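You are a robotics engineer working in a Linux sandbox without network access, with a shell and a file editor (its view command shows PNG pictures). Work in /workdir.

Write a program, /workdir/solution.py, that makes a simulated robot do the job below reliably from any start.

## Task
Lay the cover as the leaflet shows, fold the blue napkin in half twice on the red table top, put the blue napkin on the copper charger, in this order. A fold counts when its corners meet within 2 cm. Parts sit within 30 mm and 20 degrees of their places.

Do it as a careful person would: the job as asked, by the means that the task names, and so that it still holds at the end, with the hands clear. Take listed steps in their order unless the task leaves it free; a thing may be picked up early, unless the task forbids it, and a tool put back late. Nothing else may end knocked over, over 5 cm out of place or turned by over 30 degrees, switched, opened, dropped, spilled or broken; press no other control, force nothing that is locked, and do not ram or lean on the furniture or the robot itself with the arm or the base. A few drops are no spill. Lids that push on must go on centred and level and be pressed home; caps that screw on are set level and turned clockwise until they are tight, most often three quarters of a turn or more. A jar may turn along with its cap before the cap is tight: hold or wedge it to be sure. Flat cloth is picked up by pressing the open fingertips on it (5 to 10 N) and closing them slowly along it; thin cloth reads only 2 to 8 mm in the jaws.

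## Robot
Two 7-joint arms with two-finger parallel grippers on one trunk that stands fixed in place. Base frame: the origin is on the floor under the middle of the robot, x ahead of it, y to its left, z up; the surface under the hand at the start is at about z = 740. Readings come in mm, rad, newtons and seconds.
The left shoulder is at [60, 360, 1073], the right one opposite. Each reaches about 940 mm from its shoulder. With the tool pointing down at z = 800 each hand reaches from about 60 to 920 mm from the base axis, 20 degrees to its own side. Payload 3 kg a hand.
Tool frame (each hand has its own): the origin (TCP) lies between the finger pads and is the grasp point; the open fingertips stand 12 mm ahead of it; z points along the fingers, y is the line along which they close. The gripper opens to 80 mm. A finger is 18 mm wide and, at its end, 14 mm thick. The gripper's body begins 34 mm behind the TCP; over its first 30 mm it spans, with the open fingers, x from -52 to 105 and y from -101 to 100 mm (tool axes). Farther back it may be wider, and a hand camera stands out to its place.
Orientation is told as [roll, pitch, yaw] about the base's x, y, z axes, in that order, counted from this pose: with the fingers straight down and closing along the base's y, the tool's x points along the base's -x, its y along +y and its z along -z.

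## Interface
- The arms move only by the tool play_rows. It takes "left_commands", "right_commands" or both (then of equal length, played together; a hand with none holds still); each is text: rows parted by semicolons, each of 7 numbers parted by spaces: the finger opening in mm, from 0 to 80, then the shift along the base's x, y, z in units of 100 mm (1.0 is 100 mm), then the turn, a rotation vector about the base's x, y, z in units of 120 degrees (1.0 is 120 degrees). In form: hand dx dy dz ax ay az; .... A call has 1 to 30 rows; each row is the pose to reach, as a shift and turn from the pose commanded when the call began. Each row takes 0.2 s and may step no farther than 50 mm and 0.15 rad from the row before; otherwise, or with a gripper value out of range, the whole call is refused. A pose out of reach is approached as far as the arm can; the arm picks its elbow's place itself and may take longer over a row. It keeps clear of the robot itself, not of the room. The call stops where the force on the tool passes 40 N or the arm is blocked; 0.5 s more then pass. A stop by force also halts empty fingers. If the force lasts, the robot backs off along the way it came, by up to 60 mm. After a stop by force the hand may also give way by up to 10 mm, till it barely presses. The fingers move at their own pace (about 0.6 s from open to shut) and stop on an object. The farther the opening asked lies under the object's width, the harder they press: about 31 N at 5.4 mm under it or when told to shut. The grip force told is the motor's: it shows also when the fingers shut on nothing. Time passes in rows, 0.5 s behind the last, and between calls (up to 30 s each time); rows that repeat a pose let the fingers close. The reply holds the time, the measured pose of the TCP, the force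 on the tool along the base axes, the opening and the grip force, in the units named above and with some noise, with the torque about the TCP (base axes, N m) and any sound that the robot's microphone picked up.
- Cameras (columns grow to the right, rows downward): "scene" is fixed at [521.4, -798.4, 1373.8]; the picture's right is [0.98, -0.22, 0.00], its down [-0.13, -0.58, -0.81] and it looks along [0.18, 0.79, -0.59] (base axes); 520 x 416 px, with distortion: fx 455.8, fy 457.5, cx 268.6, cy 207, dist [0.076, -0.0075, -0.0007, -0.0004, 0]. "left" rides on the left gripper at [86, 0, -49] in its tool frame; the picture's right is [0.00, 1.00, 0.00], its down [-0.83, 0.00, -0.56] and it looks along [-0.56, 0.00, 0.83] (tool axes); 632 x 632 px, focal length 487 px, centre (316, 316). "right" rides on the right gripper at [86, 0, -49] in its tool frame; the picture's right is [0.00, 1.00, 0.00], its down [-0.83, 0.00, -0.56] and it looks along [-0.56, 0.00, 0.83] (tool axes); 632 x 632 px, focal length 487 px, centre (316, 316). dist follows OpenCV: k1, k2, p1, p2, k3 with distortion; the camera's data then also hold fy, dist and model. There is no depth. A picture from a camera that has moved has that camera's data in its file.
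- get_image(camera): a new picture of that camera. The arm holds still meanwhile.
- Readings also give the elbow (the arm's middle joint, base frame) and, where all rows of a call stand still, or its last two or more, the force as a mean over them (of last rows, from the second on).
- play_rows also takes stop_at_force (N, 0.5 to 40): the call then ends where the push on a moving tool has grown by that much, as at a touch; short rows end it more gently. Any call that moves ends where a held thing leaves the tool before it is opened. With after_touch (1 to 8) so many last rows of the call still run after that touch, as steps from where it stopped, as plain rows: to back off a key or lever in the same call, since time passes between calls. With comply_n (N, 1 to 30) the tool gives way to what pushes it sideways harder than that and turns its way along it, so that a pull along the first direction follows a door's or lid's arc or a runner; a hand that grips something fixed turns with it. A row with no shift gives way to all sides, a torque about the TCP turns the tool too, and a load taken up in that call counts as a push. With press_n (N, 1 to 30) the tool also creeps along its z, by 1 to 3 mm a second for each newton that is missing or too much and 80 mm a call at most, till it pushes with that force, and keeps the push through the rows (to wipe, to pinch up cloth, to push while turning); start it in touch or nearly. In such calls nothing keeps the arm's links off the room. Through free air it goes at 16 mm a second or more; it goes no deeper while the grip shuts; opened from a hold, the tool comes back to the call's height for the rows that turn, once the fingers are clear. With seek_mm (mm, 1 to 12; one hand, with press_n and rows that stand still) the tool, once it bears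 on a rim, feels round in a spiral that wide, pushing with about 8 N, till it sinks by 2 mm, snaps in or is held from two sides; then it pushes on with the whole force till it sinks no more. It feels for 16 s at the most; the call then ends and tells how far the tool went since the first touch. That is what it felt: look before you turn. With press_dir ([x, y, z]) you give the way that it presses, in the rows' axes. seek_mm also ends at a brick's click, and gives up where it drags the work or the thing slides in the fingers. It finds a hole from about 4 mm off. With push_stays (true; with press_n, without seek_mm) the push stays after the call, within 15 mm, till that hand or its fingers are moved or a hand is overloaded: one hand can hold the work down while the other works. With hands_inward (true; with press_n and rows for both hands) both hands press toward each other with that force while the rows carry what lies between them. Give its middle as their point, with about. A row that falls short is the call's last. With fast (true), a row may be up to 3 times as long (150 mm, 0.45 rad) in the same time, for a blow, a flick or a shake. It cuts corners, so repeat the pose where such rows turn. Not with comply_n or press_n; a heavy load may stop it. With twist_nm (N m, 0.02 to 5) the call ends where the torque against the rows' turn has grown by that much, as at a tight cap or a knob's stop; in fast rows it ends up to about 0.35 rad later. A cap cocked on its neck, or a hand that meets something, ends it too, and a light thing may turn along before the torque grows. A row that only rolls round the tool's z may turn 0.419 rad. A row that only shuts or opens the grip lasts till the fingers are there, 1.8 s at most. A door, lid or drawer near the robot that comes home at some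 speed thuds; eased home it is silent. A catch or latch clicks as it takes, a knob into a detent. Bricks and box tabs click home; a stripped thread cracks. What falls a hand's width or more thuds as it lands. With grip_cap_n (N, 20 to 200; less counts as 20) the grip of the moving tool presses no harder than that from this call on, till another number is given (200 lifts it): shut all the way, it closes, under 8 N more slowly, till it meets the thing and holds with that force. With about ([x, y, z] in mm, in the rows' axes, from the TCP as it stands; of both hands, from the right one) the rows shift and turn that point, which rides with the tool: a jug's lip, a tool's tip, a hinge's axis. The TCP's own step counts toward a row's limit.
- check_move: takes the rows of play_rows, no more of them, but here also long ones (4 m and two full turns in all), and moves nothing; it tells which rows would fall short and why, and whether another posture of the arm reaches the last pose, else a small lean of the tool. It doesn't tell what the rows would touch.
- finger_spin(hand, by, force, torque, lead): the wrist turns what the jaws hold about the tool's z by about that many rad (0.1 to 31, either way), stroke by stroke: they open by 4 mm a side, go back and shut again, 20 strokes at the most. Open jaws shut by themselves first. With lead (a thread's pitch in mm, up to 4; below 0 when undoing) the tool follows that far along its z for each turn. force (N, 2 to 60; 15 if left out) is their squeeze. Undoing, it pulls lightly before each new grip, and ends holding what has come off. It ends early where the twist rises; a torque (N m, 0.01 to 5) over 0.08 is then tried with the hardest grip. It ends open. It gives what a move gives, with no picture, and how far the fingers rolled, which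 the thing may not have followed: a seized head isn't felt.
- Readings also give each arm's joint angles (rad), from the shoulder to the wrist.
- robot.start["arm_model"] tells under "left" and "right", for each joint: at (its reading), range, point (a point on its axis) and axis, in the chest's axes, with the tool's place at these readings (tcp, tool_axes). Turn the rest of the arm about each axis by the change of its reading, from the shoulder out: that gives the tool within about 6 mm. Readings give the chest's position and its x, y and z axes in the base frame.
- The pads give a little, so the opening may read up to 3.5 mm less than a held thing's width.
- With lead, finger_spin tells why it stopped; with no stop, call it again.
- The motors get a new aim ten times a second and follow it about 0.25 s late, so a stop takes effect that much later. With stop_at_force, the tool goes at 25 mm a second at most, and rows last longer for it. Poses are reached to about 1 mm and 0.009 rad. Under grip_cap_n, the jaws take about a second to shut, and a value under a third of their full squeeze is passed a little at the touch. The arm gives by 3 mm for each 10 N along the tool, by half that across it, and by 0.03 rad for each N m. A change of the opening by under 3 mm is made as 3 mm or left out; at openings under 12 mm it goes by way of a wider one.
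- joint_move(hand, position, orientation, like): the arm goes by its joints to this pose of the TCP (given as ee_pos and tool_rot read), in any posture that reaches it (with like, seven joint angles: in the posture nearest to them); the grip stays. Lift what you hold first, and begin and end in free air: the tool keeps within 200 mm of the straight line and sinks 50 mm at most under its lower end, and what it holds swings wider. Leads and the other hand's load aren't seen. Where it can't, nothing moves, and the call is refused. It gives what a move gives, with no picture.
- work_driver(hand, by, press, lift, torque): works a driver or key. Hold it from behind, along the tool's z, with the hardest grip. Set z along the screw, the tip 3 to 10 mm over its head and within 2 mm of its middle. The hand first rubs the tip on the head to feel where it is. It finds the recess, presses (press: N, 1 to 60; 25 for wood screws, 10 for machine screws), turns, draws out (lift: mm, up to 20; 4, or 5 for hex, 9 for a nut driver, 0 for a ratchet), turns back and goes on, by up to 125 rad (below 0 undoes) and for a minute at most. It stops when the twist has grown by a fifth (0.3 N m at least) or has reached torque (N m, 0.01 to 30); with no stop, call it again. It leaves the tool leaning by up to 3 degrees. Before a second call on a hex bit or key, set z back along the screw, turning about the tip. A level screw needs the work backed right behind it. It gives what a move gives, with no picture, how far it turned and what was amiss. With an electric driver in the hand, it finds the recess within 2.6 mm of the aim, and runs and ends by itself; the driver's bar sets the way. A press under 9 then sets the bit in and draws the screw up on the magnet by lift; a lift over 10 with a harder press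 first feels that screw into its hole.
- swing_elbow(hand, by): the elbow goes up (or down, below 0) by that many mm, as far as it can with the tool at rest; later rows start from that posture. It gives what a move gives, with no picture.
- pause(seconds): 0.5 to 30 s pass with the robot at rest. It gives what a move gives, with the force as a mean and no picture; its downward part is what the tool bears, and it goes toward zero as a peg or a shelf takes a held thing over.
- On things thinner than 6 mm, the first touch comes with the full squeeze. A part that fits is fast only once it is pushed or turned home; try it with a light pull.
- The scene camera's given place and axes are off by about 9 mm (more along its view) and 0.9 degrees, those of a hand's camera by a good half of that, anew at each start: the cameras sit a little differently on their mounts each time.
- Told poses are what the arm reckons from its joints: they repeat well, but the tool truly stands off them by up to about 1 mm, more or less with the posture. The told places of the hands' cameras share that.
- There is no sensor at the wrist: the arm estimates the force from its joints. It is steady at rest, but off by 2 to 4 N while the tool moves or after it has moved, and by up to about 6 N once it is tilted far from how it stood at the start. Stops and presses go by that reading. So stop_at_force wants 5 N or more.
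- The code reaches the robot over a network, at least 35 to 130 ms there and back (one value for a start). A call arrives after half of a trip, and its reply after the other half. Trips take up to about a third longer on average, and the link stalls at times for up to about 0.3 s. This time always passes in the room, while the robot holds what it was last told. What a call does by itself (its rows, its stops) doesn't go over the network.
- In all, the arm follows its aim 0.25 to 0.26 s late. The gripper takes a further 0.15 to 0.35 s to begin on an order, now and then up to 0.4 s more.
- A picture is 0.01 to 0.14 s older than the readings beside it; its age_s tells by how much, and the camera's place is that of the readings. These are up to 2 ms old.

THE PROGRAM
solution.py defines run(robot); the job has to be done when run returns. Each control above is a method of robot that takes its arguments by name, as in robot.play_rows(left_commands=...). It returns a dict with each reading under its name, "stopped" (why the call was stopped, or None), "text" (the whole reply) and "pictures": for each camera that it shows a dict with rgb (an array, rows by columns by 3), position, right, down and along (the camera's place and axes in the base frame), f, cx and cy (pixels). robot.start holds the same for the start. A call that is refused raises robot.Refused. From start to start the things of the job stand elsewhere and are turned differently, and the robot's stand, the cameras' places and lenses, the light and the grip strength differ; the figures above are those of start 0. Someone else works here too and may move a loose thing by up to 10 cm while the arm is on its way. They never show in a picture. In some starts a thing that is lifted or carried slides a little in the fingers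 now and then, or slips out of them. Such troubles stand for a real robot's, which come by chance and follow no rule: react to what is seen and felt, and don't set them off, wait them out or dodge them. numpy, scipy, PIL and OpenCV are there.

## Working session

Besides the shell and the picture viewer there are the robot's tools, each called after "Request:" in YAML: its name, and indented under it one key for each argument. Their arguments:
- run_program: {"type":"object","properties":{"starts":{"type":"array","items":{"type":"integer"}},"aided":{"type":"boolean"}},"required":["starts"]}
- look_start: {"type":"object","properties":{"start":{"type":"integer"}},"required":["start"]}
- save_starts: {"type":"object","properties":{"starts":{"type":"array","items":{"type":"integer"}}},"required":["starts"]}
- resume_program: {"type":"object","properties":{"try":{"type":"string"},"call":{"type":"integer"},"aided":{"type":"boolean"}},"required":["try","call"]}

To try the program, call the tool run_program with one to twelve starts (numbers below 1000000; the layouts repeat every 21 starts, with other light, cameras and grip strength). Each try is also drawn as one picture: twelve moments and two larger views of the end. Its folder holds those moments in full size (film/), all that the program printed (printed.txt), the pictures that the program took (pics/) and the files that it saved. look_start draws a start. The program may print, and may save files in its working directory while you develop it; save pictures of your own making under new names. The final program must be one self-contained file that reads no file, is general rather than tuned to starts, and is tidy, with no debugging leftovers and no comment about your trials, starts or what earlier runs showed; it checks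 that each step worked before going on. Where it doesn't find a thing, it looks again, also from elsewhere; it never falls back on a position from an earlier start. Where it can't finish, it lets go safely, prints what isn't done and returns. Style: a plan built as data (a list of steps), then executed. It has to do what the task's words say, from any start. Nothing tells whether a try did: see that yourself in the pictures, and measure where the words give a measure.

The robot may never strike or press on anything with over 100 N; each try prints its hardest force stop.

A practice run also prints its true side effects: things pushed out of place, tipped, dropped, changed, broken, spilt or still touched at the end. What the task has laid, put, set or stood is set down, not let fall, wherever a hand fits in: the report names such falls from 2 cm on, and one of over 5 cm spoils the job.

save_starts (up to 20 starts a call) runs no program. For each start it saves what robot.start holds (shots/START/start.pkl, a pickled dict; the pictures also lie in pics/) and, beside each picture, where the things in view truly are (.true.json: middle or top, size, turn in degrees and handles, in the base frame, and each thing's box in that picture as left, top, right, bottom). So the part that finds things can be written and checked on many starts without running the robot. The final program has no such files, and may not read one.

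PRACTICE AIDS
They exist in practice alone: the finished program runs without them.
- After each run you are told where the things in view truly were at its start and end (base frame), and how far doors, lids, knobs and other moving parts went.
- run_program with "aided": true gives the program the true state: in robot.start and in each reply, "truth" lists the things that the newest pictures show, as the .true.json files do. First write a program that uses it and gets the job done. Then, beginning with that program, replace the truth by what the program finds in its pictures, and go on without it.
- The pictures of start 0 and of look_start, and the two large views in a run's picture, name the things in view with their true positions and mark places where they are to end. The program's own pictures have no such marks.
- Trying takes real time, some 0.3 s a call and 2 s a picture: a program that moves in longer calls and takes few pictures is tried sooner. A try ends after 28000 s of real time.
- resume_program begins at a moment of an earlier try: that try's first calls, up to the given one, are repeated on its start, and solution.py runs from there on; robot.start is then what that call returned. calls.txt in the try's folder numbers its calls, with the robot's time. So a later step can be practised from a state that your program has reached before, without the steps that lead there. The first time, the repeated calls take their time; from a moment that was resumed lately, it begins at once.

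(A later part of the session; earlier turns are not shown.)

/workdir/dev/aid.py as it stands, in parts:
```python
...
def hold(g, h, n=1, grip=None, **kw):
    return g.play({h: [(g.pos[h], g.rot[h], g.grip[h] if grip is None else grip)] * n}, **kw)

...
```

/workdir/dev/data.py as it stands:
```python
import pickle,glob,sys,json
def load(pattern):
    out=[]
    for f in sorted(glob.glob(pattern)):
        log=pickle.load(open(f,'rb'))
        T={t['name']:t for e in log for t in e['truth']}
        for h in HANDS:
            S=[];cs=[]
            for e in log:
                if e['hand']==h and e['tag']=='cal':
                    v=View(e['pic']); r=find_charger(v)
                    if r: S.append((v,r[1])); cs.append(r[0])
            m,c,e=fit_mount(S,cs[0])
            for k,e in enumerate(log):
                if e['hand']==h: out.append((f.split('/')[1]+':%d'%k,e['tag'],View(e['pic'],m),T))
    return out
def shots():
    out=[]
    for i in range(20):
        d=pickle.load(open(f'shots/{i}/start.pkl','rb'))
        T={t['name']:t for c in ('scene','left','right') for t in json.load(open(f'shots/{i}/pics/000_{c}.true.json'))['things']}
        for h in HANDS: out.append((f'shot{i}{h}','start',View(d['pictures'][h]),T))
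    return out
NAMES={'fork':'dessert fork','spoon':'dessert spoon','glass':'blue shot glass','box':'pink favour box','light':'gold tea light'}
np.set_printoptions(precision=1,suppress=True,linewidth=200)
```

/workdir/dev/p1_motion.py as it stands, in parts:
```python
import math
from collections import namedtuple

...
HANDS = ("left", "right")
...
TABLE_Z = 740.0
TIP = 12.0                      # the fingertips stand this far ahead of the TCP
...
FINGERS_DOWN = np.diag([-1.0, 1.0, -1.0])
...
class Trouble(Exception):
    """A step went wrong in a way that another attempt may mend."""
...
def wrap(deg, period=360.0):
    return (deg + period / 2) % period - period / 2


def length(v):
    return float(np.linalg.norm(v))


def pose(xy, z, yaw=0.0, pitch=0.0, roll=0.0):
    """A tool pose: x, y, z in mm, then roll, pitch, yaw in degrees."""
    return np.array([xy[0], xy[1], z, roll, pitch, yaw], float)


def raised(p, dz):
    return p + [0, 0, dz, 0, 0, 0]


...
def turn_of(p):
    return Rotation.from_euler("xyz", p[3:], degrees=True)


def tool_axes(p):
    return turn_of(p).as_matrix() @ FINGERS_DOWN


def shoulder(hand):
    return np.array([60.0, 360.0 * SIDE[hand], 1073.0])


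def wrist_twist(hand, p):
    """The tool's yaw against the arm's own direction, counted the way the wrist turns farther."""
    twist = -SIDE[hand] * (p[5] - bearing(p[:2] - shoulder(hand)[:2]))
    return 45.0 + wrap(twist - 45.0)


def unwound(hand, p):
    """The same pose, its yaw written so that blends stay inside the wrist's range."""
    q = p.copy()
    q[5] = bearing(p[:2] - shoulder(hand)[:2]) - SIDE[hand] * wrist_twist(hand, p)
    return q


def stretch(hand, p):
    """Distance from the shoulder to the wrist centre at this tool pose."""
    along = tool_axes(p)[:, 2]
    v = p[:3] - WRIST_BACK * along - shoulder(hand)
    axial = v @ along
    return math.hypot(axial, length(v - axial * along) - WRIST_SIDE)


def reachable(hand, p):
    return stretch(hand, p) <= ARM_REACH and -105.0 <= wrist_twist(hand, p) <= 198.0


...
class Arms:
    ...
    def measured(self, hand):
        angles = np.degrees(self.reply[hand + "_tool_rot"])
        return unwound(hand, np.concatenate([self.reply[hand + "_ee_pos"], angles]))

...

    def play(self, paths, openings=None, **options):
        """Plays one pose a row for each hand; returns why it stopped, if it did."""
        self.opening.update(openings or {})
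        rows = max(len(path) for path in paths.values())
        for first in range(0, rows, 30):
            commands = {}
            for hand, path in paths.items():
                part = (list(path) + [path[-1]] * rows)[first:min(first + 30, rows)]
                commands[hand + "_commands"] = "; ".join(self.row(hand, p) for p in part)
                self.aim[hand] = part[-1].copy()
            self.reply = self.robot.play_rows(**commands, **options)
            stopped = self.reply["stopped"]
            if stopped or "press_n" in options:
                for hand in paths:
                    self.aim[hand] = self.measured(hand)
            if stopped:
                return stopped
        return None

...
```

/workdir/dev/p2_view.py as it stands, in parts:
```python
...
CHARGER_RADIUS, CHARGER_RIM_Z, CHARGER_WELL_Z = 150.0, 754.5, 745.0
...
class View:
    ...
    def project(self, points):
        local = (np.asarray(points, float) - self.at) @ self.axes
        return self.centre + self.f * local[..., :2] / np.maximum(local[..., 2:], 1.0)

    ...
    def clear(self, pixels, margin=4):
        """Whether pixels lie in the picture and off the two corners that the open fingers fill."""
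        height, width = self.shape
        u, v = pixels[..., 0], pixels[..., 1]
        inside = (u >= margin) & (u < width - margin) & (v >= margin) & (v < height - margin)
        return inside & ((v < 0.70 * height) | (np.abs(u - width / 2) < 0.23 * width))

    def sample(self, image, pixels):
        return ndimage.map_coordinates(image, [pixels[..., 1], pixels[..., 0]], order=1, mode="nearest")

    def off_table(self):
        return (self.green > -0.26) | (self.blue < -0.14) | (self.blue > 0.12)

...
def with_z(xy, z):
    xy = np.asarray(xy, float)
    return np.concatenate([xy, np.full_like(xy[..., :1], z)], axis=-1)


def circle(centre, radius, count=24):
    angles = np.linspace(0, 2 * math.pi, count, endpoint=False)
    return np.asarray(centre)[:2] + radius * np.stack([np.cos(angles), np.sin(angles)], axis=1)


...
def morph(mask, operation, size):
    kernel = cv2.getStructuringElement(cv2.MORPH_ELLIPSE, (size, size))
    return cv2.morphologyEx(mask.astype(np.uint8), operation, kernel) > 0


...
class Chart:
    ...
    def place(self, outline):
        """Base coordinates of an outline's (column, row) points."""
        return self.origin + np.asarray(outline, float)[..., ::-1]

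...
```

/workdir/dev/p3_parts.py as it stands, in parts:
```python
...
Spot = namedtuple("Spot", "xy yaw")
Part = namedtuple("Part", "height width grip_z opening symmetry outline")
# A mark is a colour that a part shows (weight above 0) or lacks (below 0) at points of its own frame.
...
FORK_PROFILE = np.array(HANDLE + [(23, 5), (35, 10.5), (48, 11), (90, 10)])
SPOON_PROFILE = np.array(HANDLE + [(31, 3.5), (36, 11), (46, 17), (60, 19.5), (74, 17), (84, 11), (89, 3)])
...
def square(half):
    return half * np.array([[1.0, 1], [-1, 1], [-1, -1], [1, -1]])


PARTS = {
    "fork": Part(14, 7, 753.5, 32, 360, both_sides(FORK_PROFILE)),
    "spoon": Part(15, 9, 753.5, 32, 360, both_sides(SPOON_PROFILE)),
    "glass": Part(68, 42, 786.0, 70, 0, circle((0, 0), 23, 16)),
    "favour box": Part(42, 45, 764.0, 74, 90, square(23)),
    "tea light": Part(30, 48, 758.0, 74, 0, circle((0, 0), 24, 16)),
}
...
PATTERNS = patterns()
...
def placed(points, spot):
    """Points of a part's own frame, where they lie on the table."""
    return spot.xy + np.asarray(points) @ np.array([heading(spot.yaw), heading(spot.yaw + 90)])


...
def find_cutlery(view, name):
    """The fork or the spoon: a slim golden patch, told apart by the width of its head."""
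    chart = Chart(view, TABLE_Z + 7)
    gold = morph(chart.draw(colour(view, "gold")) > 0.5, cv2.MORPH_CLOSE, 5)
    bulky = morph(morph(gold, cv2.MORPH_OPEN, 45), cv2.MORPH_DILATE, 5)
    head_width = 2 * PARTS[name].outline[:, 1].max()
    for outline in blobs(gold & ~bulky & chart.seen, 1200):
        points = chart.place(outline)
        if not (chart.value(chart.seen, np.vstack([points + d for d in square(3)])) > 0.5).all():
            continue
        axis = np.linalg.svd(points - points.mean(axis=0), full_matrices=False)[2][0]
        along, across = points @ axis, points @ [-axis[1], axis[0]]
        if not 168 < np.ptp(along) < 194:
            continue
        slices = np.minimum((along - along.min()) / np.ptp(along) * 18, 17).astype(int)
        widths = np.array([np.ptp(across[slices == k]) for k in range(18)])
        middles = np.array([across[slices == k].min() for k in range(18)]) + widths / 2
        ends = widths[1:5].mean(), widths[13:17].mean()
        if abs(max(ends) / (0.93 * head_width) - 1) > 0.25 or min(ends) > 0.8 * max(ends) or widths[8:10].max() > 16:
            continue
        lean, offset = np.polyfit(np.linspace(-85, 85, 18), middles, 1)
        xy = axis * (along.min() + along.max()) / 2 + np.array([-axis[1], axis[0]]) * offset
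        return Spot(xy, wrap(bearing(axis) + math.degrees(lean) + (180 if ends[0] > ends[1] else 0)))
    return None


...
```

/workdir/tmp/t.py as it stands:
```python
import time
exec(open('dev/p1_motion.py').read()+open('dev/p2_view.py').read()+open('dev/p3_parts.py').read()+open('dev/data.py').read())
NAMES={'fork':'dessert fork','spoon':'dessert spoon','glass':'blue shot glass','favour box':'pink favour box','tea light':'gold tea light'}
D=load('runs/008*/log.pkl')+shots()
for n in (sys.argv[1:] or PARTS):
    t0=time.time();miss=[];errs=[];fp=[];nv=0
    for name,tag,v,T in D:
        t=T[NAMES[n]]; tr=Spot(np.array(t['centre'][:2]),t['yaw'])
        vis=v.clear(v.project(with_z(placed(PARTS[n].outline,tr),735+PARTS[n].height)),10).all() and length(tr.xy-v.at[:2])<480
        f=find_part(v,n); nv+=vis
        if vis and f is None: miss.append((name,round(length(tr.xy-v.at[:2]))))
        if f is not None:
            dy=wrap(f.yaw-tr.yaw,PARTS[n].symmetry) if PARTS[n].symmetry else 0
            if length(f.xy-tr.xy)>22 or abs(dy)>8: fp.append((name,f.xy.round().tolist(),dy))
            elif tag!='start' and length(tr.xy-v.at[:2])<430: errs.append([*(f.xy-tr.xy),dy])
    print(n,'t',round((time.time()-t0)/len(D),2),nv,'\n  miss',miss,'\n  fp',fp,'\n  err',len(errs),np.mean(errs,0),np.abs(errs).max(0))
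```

```bash
cd /workdir; python3 - <<'EOF'
s=open('dev/p3_parts.py').read()
old=s[s.index("        ends = widths[1:5]"):s.index("        xy = axis *")]
new='''        stations = np.linspace(-85, 85, 18)
        lean, offset = np.polyfit(stations, middles, 1)
        expected = 2 * np.interp(stations, *profile.T) + 1.5
        errors = [math.sqrt(np.mean((widths - expected[::way])[1:-1] ** 2)) for way in (1, -1)]
        if min(errors) > 4.0 or np.abs(middles - lean * stations - offset).max() > 9:
            continue
'''
s=s.replace(old,new)
s=s.replace("    head_width = 2 * PARTS[name].outline[:, 1].max()\n","    profile = FORK_PROFILE if name == \"fork\" else SPOON_PROFILE\n")
s=s.replace("(180 if ends[0] > ends[1] else 0)","180 * int(np.argmin(errors))")
s=s.replace("told apart by the width of its head","told apart by its widths from end to end")
s=s.replace('''Part = namedtuple("Part", "height width grip_z opening symmetry outline")''','''Part = namedtuple("Part", "height width grip_z symmetry outline")''')
s=s.replace("753.5, 32,","753.5,").replace("786.0, 70,","786.0,").replace("764.0, 74,","764.0,").replace("758.0, 74,","758.0,")
s+='''
def still_there(view, name, spot):
    """Whether a close view, which may show only some of a part, shows it at that spot."""
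    part = PARTS[name]
    if name in PATTERNS:
        points, z = circle((0, 0), 13, 12), PATTERNS[name].z
    else:
        points, z = np.linspace((-80, 0), (80, 0), 33), TABLE_Z + 7
    sideways = np.linspace(-5, 5, 5)[:, None, None] * [0, 1]
    pixels = view.project(with_z(placed(points + sideways, spot), z))
    seen = view.clear(pixels).all(axis=0)
    covered = view.sample(view.off_table().astype(float), pixels).max(axis=0) > 0.5
    return seen.sum() < len(points) / 4 or covered[seen].mean() > 0.85


def cloth_mask(view):
    return (view.green > -0.06) & (view.green + view.blue > 0.08) & (view.blue > 0.0) & (view.blue < 0.33)

'''
s=s.replace("    part = PARTS[name]\n    if name in PATTERNS:\n        points, z","    if name in PATTERNS:\n        points, z")
open('dev/p3_parts.py','w').write(s)

s=open('dev/p1_motion.py').read()
s=s.replace('''            if stopped or "press_n" in options:
                for hand in paths:
                    self.aim[hand] = self.measured(hand)
''','''            for hand in paths:
                if stopped or "press_n" in options or not self.arrived(hand, self.aim[hand]):
                    self.aim[hand] = self.measured(hand)
''')
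s=s.replace('''    def play(self, paths,''','''    def arrived(self, hand, p, within=2.0):
        here = self.measured(hand)
        turn = math.degrees((turn_of(here) * turn_of(p).inv()).magnitude())
        return length(here[:3] - p[:3]) <= within and turn <= within / 2

    def play(self, paths,''')
open('dev/p1_motion.py','w').write(s)
EOF
cat > dev/p4_table.py <<'EOF'

# ---------------------------------------------------------------- room on the table

MAP_LOW, MAP_HIGH, CELL = np.array([250.0, -900.0]), np.array([1300.0, 900.0]), 2.5
LEAFLET_HEIGHT, LEAFLET_LEAN = 275.0, 25.0
Grasp = namedtuple("Grasp", "cost pose opening")
Transfer = namedtuple("Transfer", "cost hand pick place goal")


def gripper_points(opening):
    """Points on the undersides of the fingers and of the hand, in the tool's frame."""
    def slab(xs, ys, z):
        return [(x, y, z) for x in xs for y in ys]

    fingers = []
    for z, thick in ((TIP, 14), (-4, 16), (-20, 23)):
        for side in (-1, 1):
            fingers += slab((-9, 0, 9), side * (opening / 2 + np.linspace(0, thick, 3)), z)
    body = slab(np.linspace(-32, 32, 5), np.linspace(-101, 101, 13), -34)
    body += slab((-52,), np.linspace(-40, 40, 5), -38)
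    body += slab(np.linspace(45, 105, 5), (-20, 0, 20), -34) + slab((105,), (-20, 0, 20), -70)
    body += slab((-52, 35), np.linspace(-101, 101, 7), -100)
    for z in (-160, -260):
        body += [(x, y, z) for x, y in circle((0, 0), 60, 12)]
    return np.array(fingers, float), np.array(body, float)


def cells_of(xy):
    cells = np.rint((np.asarray(xy)[..., :2] - MAP_LOW) / CELL).astype(int)
    return np.clip(cells, 0, ((MAP_HIGH - MAP_LOW) / CELL).astype(int) - 1)


def grown(mask, margin):
    return morph(mask, cv2.MORPH_DILATE, 2 * round(margin / CELL) + 1)


class Table:
    """What the pictures have shown of the table: bare top, leaflet, napkin, charger and parts."""

    def __init__(self):
        size = ((MAP_HIGH - MAP_LOW) / CELL).astype(int)
        self.points = MAP_LOW + CELL * np.moveaxis(np.indices(size), 0, 2)
        self.seen, self.bare, self.cloth = (np.zeros(size, bool) for _ in range(3))
        self.charger = None
        self.spots = {}
        self.ahead = 0.0
        self.edge = None

    def note(self, view):
        pixels = view.project(with_z(self.points, TABLE_Z)).astype(np.float32)
        near = np.linalg.norm(self.points - view.at[:2], axis=2) < 1.6 * (view.at[2] - TABLE_Z)
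        seen = view.clear(pixels) & near

        def drawn(mask):
            return cv2.remap(mask.astype(np.uint8), pixels, None, cv2.INTER_NEAREST) > 0

        bare = morph(drawn(~view.off_table()) & seen, cv2.MORPH_OPEN, 3)
        self.cloth |= morph(drawn(cloth_mask(view)) & seen & ~self.bare, cv2.MORPH_OPEN, 9)
        self.cloth &= ~bare
        self.bare |= bare
        self.seen |= seen

    def find_edge(self):
        """The near edge of the top; the cover is laid square to it."""
        first = self.bare.argmax(axis=0)
        columns = np.arange(len(first))
        sure = self.bare.any(axis=0) & self.seen[first - 4, columns]
        points = self.points[first, columns][sure]
        points = points[(points[:, 0] < self.charger[0]) & (np.abs(points[:, 1] - self.charger[1]) < 400)]
        if len(points) < 60:
            return False
        fit = optimize.least_squares(lambda e: points[:, 0] - e[0] - e[1] * (points[:, 1] - self.charger[1]),
                                     [np.median(points[:, 0]), 0.0], loss="cauchy", f_scale=2.0)
        self.ahead = -math.degrees(math.atan(fit.x[1]))
        self.edge = fit.x[0] - self.charger[0]
        return True

    def from_charger(self, ahead, left):
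        return placed([ahead, left], Spot(self.charger, self.ahead))

    def on_top(self, xy, inset):
        """Whether points lie that far inside the part of the top that was seen."""
        top = np.zeros(self.bare.shape, np.uint8)
        cv2.fillConvexPoly(top, cv2.convexHull(cv2.findNonZero(morph(self.bare, cv2.MORPH_OPEN, 9).view(np.uint8))), 1)
        return CELL * ndimage.distance_transform_edt(top)[tuple(np.moveaxis(cells_of(xy), -1, 0))] >= inset

    def footprint(self, outline):
        mask = np.zeros(self.bare.shape, np.uint8)
        cv2.fillPoly(mask, [cells_of(outline)[:, ::-1].astype(np.int32)], 1)
        return mask > 0

    def fixtures(self, margin, cloth_height):
        """Heights above the top of the leaflet, the charger and the napkin."""
        behind = self.points[..., 0] > self.charger[0] + CHARGER_RADIUS + 40
        unknown = ~self.bare & behind
        for name, spot in self.spots.items():
            unknown &= ~grown(self.footprint(placed(PARTS[name].outline, spot)), 5)
        leaflet = grown(morph(unknown, cv2.MORPH_OPEN, 25), margin + 2)
        depth = CELL * np.cumsum(leaflet, axis=0)
        heights = np.minimum(depth / math.tan(math.radians(LEAFLET_LEAN)), LEAFLET_HEIGHT)
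        radius = np.linalg.norm(self.points - self.charger, axis=2)
        charger = np.interp(radius, [100 - margin, 112 - margin, 135 - margin, CHARGER_RADIUS + margin],
                            [5, 10, 15, 15], right=0)
        return np.maximum.reduce([heights, charger, cloth_height * grown(self.cloth, margin)])

    def with_parts(self, heights, spots, margin):
        for name, spot in spots.items():
            heights = np.maximum(heights, PARTS[name].height * grown(
                self.footprint(placed(PARTS[name].outline, spot)), margin))
        return heights

    def heights(self, margin, without=(), cloth_height=60.0):
        others = {n: s for n, s in self.spots.items() if n not in without}
        return self.with_parts(self.fixtures(margin, cloth_height), others, margin)


def headroom(heights, points):
    """How far the lowest of these points stays above what stands under it."""
    return float((points[:, 2] - TABLE_Z - heights[tuple(cells_of(points).T)]).min())


def carried(points, p):
    return p[:3] + points @ tool_axes(p).T


def hand_fits(heights, p, opening):
    fingers, body = gripper_points(opening)
    return headroom(heights, carried(fingers, p)) > -1.0 and headroom(heights, carried(body, p)) > 2.5


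def hand_points(opening):
    return np.vstack(gripper_points(opening))


def path_headroom(heights, points, poses):
    """The least headroom of points of the tool along a path through these poses."""
    steps = [np.linspace(a, b, 2 + int(max(length((b - a)[:3]) / 12, np.abs(b - a)[3:].max() / 5)))
             for a, b in zip(poses, poses[1:])]
    return min(headroom(heights, carried(points, p)) for p in np.vstack(steps))


class Planner:
    """Chooses how a part gets from where it is to its place."""

    MARGINS = ((12.0, 0.0), (7.0, 12.0), (3.0, 40.0))       # mm kept from other things, and its cost
    PITCHES = (0, -10, 10, -15, -20, 20, -30, 30, 38, 45)

    def __init__(self, table):
        self.table = table
        self.fixtures = [table.fixtures(margin, cloth_height=35.0) for margin, _ in self.MARGINS]

    def maps(self, spots, name):
        others = {n: s for n, s in spots.items() if n != name}
        return [self.table.with_parts(fixed, others, margin) for fixed, (margin, _) in zip(self.fixtures, self.MARGINS)]

    def holds(self, name, picking):
        """Ways to hold a part: (how it sits in the fingers, turn of the hand on it, roll, cost)."""
        symmetry = PARTS[name].symmetry
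        for pitch in self.PITCHES:
            if symmetry == 0:
                yield from (((pitch, 0, 0), turn, 0, abs(pitch)) for turn in range(0, 360, 15))
                continue
            skews = (0, -15, 15, -28, 28) if picking else (0,)
            rolls = (0, -7, 7, -13, 13, -18, 18) if picking else (0,)
            for along in (0, -18, 12) if symmetry == 360 else (0,):
                for turn in range(0, 360, 180 if symmetry == 360 else 90):
                    seat = (pitch, along, turn % symmetry)
                    cost = abs(pitch) + abs(along)
                    yield from ((seat, turn + skew, roll, cost + 2.5 * abs(roll) + 2 * abs(skew))
                                for skew in skews for roll in rolls)

    def grasps(self, name, spot, hand, maps, picking):
        """The cheapest feasible grasp for each way the part can sit in the fingers."""
        part, best = PARTS[name], {}
        if length(spot.xy - shoulder(hand)[:2]) > 910:
            return best
        rooms = [i for i, heights in enumerate(maps)
                 if picking or headroom(heights, with_z(placed(dense(part.outline), spot), TABLE_Z)) >= 0]
        for seat, turn, roll, cost in sorted(self.holds(name, picking), key=lambda hold: hold[3]) if rooms else ():
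            if seat in best and best[seat].cost < cost:
                continue
            p = unwound(hand, pose(placed([seat[1], 0], spot), part.grip_z, spot.yaw + turn, seat[0], roll))
            if not reachable(hand, raised(p, 3.0)):
                continue
            cost += 0.6 * max(0.0, stretch(hand, p) - 685) + 0.06 * abs(wrist_twist(hand, p) - 20)
            skew = abs(wrap(turn, 90)) if part.symmetry else 0
            span = part.width + (45 if part.symmetry == 90 else 18) * math.sin(math.radians(skew))
            for room in rooms:
                for slack, dear in ((26, 0), (14, 8)) if picking and not roll else ((14, 0),):
                    opening = min(80.0, span + slack)
                    q = raised(p, max(0.0, 1.2 - headroom(0 * maps[0][:1, :1] + EMPTY, carried(gripper_points(opening)[0], p))))
                    total = cost + dear + self.MARGINS[room][1]
                    if (seat not in best or total < best[seat].cost) and hand_fits(maps[room], q, opening):
                        best[seat] = Grasp(total, q, opening)
        return best

    def direct(self, name, start, goal, maps, picks=None):
        """The cheapest single pick and place, or None."""
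        options = []
        for hand in HANDS:
            places = self.grasps(name, goal, hand, maps, False)
            if places:
                taken = picks[hand] if picks else self.grasps(name, start, hand, maps, True)
                options += [Transfer(taken[s].cost + places[s].cost, hand, taken[s], places[s], goal)
                            for s in places if s in taken]
        return min(options, key=lambda t: t.cost, default=None)

    def free_spots(self, name, maps, start, goal):
        """Roomy spots on the top, those least out of the way first."""
        grid = self.table.points[::10, ::10].reshape(-1, 2)
        grid = grid[self.table.on_top(grid, 45)]
        yaws = {0: (0,), 90: (start.yaw, goal.yaw), 360: (goal.yaw, goal.yaw - 45, goal.yaw - 90)}
        spots = [Spot(xy, yaw) for xy in grid for yaw in yaws[PARTS[name].symmetry]]
        outline = dense(PARTS[name].outline)
        spots = [s for s in spots if headroom(maps[0], with_z(placed(outline, s), TABLE_Z)) >= 0]
        inside = self.table.on_top(np.array([placed(outline, s) for s in spots]), 25).all(axis=1)
        return sorted((s for s, ok in zip(spots, inside) if ok),
                      key=lambda s: length(s.xy - start.xy) + length(s.xy - goal.xy) + 0.5 * abs(s.xy[0] - 620))

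    def route(self, name, goal, spots):
        """One transfer, or two by way of a spot that both grasps can serve; None if there is no way."""
        start, maps = spots[name], self.maps(spots, name)
        picks = {hand: self.grasps(name, start, hand, maps, True) for hand in HANDS}
        if not any(picks.values()) or not any(self.grasps(name, goal, hand, maps, False) for hand in HANDS):
            return None
        options = [[self.direct(name, start, goal, maps, picks)]]
        if options[0][0] is None or options[0][0].cost > 110:
            givers = [h for h in HANDS if picks[h]]
            takers = [h for h in HANDS if self.grasps(name, goal, h, maps, False)]
            between = [s for s in self.free_spots(name, maps, start, goal)
                       if length(s.xy - start.xy) > 40 and length(s.xy - goal.xy) > 40
                       and all(min(length(s.xy - shoulder(h)[:2]) for h in hands) < 770 for hands in (givers, takers))]
            for spot in between[:40]:
                first = self.direct(name, start, spot, maps, picks)
                options.append([first, first and self.direct(name, spot, goal, maps)])
                if sum(all(legs) for legs in options[1:]) >= 4:
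                    break
        return min((legs for legs in options if all(legs)),
                   key=lambda legs: sum(t.cost + 40 for t in legs), default=None)

    def next_move(self, name, goals, loose):
        """(part, transfer) that brings this part nearer its place; loose parts in the way go aside first."""
        spots = self.table.spots
        legs = self.route(name, goals[name], spots)
        if legs:
            return name, legs[0]
        loose = [n for n in loose if n in spots and n != name]
        for away in [(n,) for n in loose] + list(itertools.combinations(loose, 2)):
            rest = {n: s for n, s in spots.items() if n not in away}
            if self.route(name, goals[name], rest):
                for blocker in away:
                    transfer = self.set_aside(blocker, name, goals, rest)
                    if transfer:
                        return blocker, transfer
        raise Trouble("no way to bring the %s to its place" % name)

    def set_aside(self, blocker, name, goals, rest):
        spots = self.table.spots
        start, maps = spots[blocker], self.maps(spots, blocker)
        picks = {hand: self.grasps(blocker, start, hand, maps, True) for hand in HANDS}
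        gap = 135 if PARTS[blocker].height > 45 else 65
        wanted = np.vstack([placed(dense(PARTS[n].outline), s) for n, s in goals.items() if n != blocker]
                           + [placed(dense(PARTS[n].outline), s) for n, s in spots.items() if n != blocker])
        for spot in self.free_spots(blocker, maps, start, goals[blocker]) if any(picks.values()) else ():
            if np.linalg.norm(wanted - spot.xy, axis=1).min() < gap or length(spot.xy - goals[blocker].xy) < 60:
                continue
            transfer = self.direct(blocker, start, spot, maps, picks)
            if transfer and transfer.place.cost < 30 and self.route(name, goals[name], {**rest, blocker: spot}):
                return transfer
        return None

EOF
python3 - <<'EOF'
s=open('/workdir/dev/p4_table.py').read()
s=s.replace("q = raised(p, max(0.0, 1.2 - headroom(0 * maps[0][:1, :1] + EMPTY, carried(gripper_points(opening)[0], p))))",
"q = raised(p, max(0.0, TABLE_Z + 1.2 - carried(gripper_points(opening)[0], p)[:, 2].min()))")
s=s.replace('''def gripper_points(opening):''','''def dense(outline):
    return np.vstack([np.linspace(a, b, 1 + int(length(b - a) / 8), endpoint=False)
                      for a, b in zip(outline, np.roll(outline, -1, axis=0))])


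@functools.lru_cache(maxsize=None)
def gripper_points(opening):''')
open('/workdir/dev/p4_table.py','w').write(s)
s=open('/workdir/dev/p1_motion.py').read()
s=s.replace("import math\n","import functools\nimport itertools\nimport math\n",1)
s=s.replace('''def tool_axes(p):
    return turn_of(p).as_matrix() @ FINGERS_DOWN
''','''def tool_axes(p):
    (sr, sp, sy), (cr, cp, cy) = np.sin(np.radians(p[3:])), np.cos(np.radians(p[3:]))
    turn = np.array([[cy * cp, cy * sp * sr - sy * cr, cy * sp * cr + sy * sr],
                     [sy * cp, sy * sp * sr + cy * cr, sy * sp * cr - cy * sr],
                     [-sp, cp * sr, cp * cr]])
    return turn @ FINGERS_DOWN
''')
open('/workdir/dev/p1_motion.py','w').write(s)
EOF
cat > tmp/plan.py <<'EOF'
import time
exec(''.join(open('dev/'+f+'.py').read() for f in ['p1_motion','p2_view','p3_parts','p4_table','data']))
NAMES={'fork':'dessert fork','spoon':'dessert spoon','glass':'blue shot glass','favour box':'pink favour box','tea light':'gold tea light'}
COVER={'fork':(-20,184),'spoon':(-20,-189),'glass':(149,-140),'favour box':(159,129),'tea light':(194,0)}
S=shots()
for i in map(int,sys.argv[1:] or range(20)):
    T=S[2*i][3]; t=Table(); t.charger=np.array(T['copper charger']['centre'][:2]); dy=t.charger[1]+170
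    X,Y=t.points[...,0],t.points[...,1]
    t.bare=(X>460)&(X<1160)&(np.abs(Y-dy)<640)
    L=T.get('leaflet',dict(centre=[1000,dy-20],yaw=-82 if i%2 else -98))
    t.bare&=~t.footprint(placed(square(1)*[210,97],Spot(np.array(L['centre'][:2]),L['yaw'])))
    t.cloth=t.footprint(np.array([[550,103],[638,104],[673,174],[688,280],[605,313],[510,275],[478,215],[510,135]])+[0,dy])
    t.spots={n:Spot(np.array(T[m]['centre'][:2]),T[m]['yaw'] if PARTS[n].symmetry else 0) for n,m in NAMES.items()}
    goals={n:Spot(t.from_charger(*c),0.0) for n,c in COVER.items()}
    t0=time.time(); out=[]
    for k,n in enumerate(COVER):
        for _ in range(5):
            if length(t.spots[n].xy-goals[n].xy)<1: break
            try: m,tr=Planner(t).next_move(n,goals,list(COVER)[k:])
            except Trouble as e: out.append('!!'+str(e)); break
            t.spots[m]=tr.goal
            out.append('%s:%s c%d r%d p%d tw%d/%d%s'%(m[:2],tr.hand[0],tr.cost,tr.pick.pose[3],tr.pick.pose[4],wrist_twist(tr.hand,tr.pick.pose),wrist_twist(tr.hand,tr.place.pose),'' if tr.goal is goals[m] else '->%d,%d'%tuple(tr.goal.xy)))
    print(i,'%.0fs'%(time.time()-t0),' | '.join(out),flush=True)
EOF
python3 tmp/t.py fork spoon; timeout 550 python3 tmp/plan.py
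```

```text
fork t 0.05 21 
  miss [] 
  fp [] 
  err 5 [-1.2  0.  -0.6] [2.7 1.8 0.8]
spoon t 0.05 25 
  miss [] 
  fp [] 
  err 8 [ 1.1 -1.   0.7] [1.9 2.5 1.3]
0 2s fo:l c26 r0 p0 tw85/-31 | sp:l c34 r0 p10 tw-87/155->675,75 | sp:r c37 r0 p10 tw144/179 | gl:r c45 r0 p-15 tw8/26 | fa:r c49 r0 p-15 tw13/-23 | te:l c29 r0 p10 tw161/20->675,75 | te:r c41 r0 p-10 tw54/1
1 4s fo:l c39 r7 p0 tw83/-31 | te:l c26 r0 p-10 tw5/-7->800,50 | sp:l c101 r0 p-15 tw104/-25->650,75 | sp:r c62 r7 p0 tw-36/0 | gl:r c38 r0 p-10 tw-22/26 | fa:r c75 r0 p20 tw176/156 | te:r c97 r0 p30 tw136/136
2 3s fo:l c73 r7 p0 tw70/-31 | gl:r c13 r0 p0 tw15/26->775,-500 | sp:l c6 r0 p0 tw81/-24->675,75 | sp:r c4 r0 p0 tw-35/0 | gl:r c0 r0 p0 tw26/26 | fa:r c86 r0 p-20 tw17/-23 | te:l c35 r0 p10 tw173/20->675,75 | te:r c71 r0 p-10 tw54/-13
3 6s gl:r c6 r0 p0 tw14/23->800,-475 | fo:l c23 r0 p0 tw85/-31 | te:l c0 r0 p0 tw23/26->750,125 | sp:l c42 r0 p0 tw79/-25->650,75 | sp:r c40 r0 p0 tw-35/0 | gl:r c0 r0 p0 tw23/26 | fa:r c151 r-18 p38 tw137/156 | te:r c55 r0 p-20 tw-5/1
4 4s fo:l c17 r0 p0 tw66/-31 | gl:r c31 r0 p-15 tw23/14->875,-350 | sp:l c63 r-7 p0 tw76/-24->675,75 | sp:r c4 r0 p0 tw-35/0 | gl:r c29 r0 p-10 tw14/26 | fa:r c36 r0 p-10 tw-12/-23 | te:l c31 r0 p10 tw176/20->675,75 | te:r c41 r0 p-10 tw54/1
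5 2s gl:r c7 r0 p0 tw14/14->600,-500 | fo:l c45 r7 p0 tw78/-31 | sp:l c6 r0 p0 tw89/-24->675,75 | sp:r c4 r0 p0 tw-35/0 | gl:r c1 r0 p0 tw14/-3 | fa:r c108 r-7 p-20 tw103/-23 | te:l c62 r0 p-15 tw-6/185->675,75 | te:r c29 r0 p-10 tw54/16
6 2s fo:l c34 r0 p0 tw77/-31 | sp:l c100 r0 p-15 tw75/-25->650,75 | sp:r c62 r7 p0 tw-36/0 | gl:r c44 r0 p-15 tw-23/26 | fa:r c35 r0 p-10 tw47/-23 | te:l c13 r0 p0 tw23/20->675,75 | te:r c41 r0 p-10 tw54/1
7 1s fo:l c42 r7 p0 tw96/-23 | sp:l c87 r0 p30 tw-73/132 | gl:l c14 r0 p0 tw5/13->525,75 | gl:r c0 r0 p0 tw16/18 | fa:r c88 r0 p30 tw127/150 | !!no way to bring the tea light to its place
8 2s gl:r c29 r0 p-10 tw14/14->875,-350 | fo:l c20 r0 p0 tw86/-31 | sp:l c43 r0 p0 tw97/-25->650,75 | sp:r c40 r0 p0 tw-35/0 | gl:r c29 r0 p-10 tw14/26 | fa:r c40 r0 p-10 tw123/-23 | te:l c0 r0 p0 tw26/20->675,75 | te:r c41 r0 p-10 tw54/1
9 3s fo:l c19 r0 p0 tw95/-31 | gl:l c36 r0 p-10 tw22/5->875,225 | sp:l c6 r0 p0 tw87/-24->675,75 | sp:r c4 r0 p0 tw-35/0 | gl:l c36 r0 p-10 tw5/20->525,-25 | gl:r c0 r0 p0 tw24/26 | fa:r c63 r0 p-20 tw87/66 | !!no way to bring the tea light to its place
10 2s gl:r c2 r0 p0 tw12/14->600,-500 | fo:l c58 r13 p0 tw78/-31 | sp:l c7 r0 p0 tw92/-24->675,75 | sp:r c4 r0 p0 tw-35/0 | gl:r c0 r0 p0 tw14/26 | fa:r c66 r0 p20 tw113/156 | te:r c101 r0 p30 tw150/136
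11 6s fo:l c98 r18 p10 tw117/-31 | fa:r c2 r0 p0 tw0/0->775,-400 | te:l c29 r0 p-10 tw-54/7->800,50 | sp:l c6 r0 p0 tw90/-24->675,75 | sp:r c4 r0 p0 tw-35/0 | gl:r c75 r0 p-30 tw8/26 | fa:r c38 r0 p-10 tw90/-23 | te:r c97 r0 p30 tw136/136
12 4s fo:l c76 r7 p-15 tw96/-31 | gl:r c50 r0 p-20 tw27/4->900,-425 | sp:l c35 r-7 p0 tw72/-24->675,75 | sp:r c16 r0 p0 tw-35/0 | gl:r c50 r0 p-20 tw4/11 | fa:r c38 r0 p-10 tw92/-23 | te:l c32 r0 p10 tw172/20->675,75 | te:r c41 r0 p-10 tw54/1
13 10s fo:l c65 r7 p0 tw92/-32 | gl:r c32 r0 p-10 tw68/14->875,-350 | sp:l c7 r0 p0 tw91/-24->675,75 | sp:r c4 r0 p0 tw-35/0 | gl:r c29 r0 p-10 tw14/26 | !!no way to bring the favour box to its place | te:r c83 r0 p30 tw171/136
14 5s te:r c45 r0 p-15 tw51/-22->825,-50 | fo:l c23 r0 p0 tw61/-38 | gl:r c12 r0 p0 tw16/13->825,-550 | sp:l c23 r-7 p0 tw71/-31->700,-25 | sp:r c3 r0 p0 tw-27/9 | gl:r c12 r0 p0 tw13/18 | fa:r c117 r0 p20 tw192/163 | te:r c68 r0 p-15 tw-37/8
15 2s fo:l c19 r0 p0 tw86/-23 | sp:l c207 r-13 p30 tw-103/132 | gl:r c57 r0 p-20 tw8/3 | fa:r c125 r0 p30 tw80/150 | !!no way to bring the tea light to its place
16 5s fo:l c31 r0 p0 tw63/-31 | te:l c33 r0 p-10 tw-84/-7->800,50 | sp:l c42 r0 p0 tw79/-25->650,75 | sp:r c40 r0 p0 tw-35/0 | gl:r c47 r0 p-15 tw8/26 | fa:r c62 r0 p20 tw126/156 | te:l c34 r0 p10 tw187/20->675,75 | te:r c41 r0 p-10 tw54/1
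17 3s fo:l c79 r18 p0 tw91/-38 | gl:r c3 r0 p0 tw-31/23->600,-600 | sp:l c42 r0 p0 tw79/-32->650,-25 | sp:r c39 r0 p0 tw-29/9 | gl:r c3 r0 p0 tw23/78 | fa:r c37 r0 p-15 tw104/-16 | te:r c20 r0 p-10 tw21/8
18 4s fo:l c41 r7 p0 tw91/-31 | gl:l c35 r0 p-10 tw21/13->850,125 | sp:l c7 r0 p0 tw105/-24->675,75 | sp:r c4 r0 p0 tw-35/0 | fa:r c32 r0 p-10 tw10/16->875,-375 | gl:l c35 r0 p-10 tw13/20->525,-25 | gl:r c0 r0 p0 tw24/26 | fa:r c88 r0 p-10 tw1/-23 | !!no way to bring the tea light to its place
19 5s fo:l c30 r0 p0 tw70/-31 | te:r c60 r0 p-15 tw23/5->875,-225 | sp:l c35 r-7 p0 tw77/-24->675,75 | sp:r c4 r0 p0 tw-35/0 | gl:l c20 r0 p-10 tw12/20->525,-25 | gl:r c0 r0 p0 tw24/26 | fa:r c37 r0 p-15 tw38/-23 | te:r c40 r0 p-15 tw5/16
```

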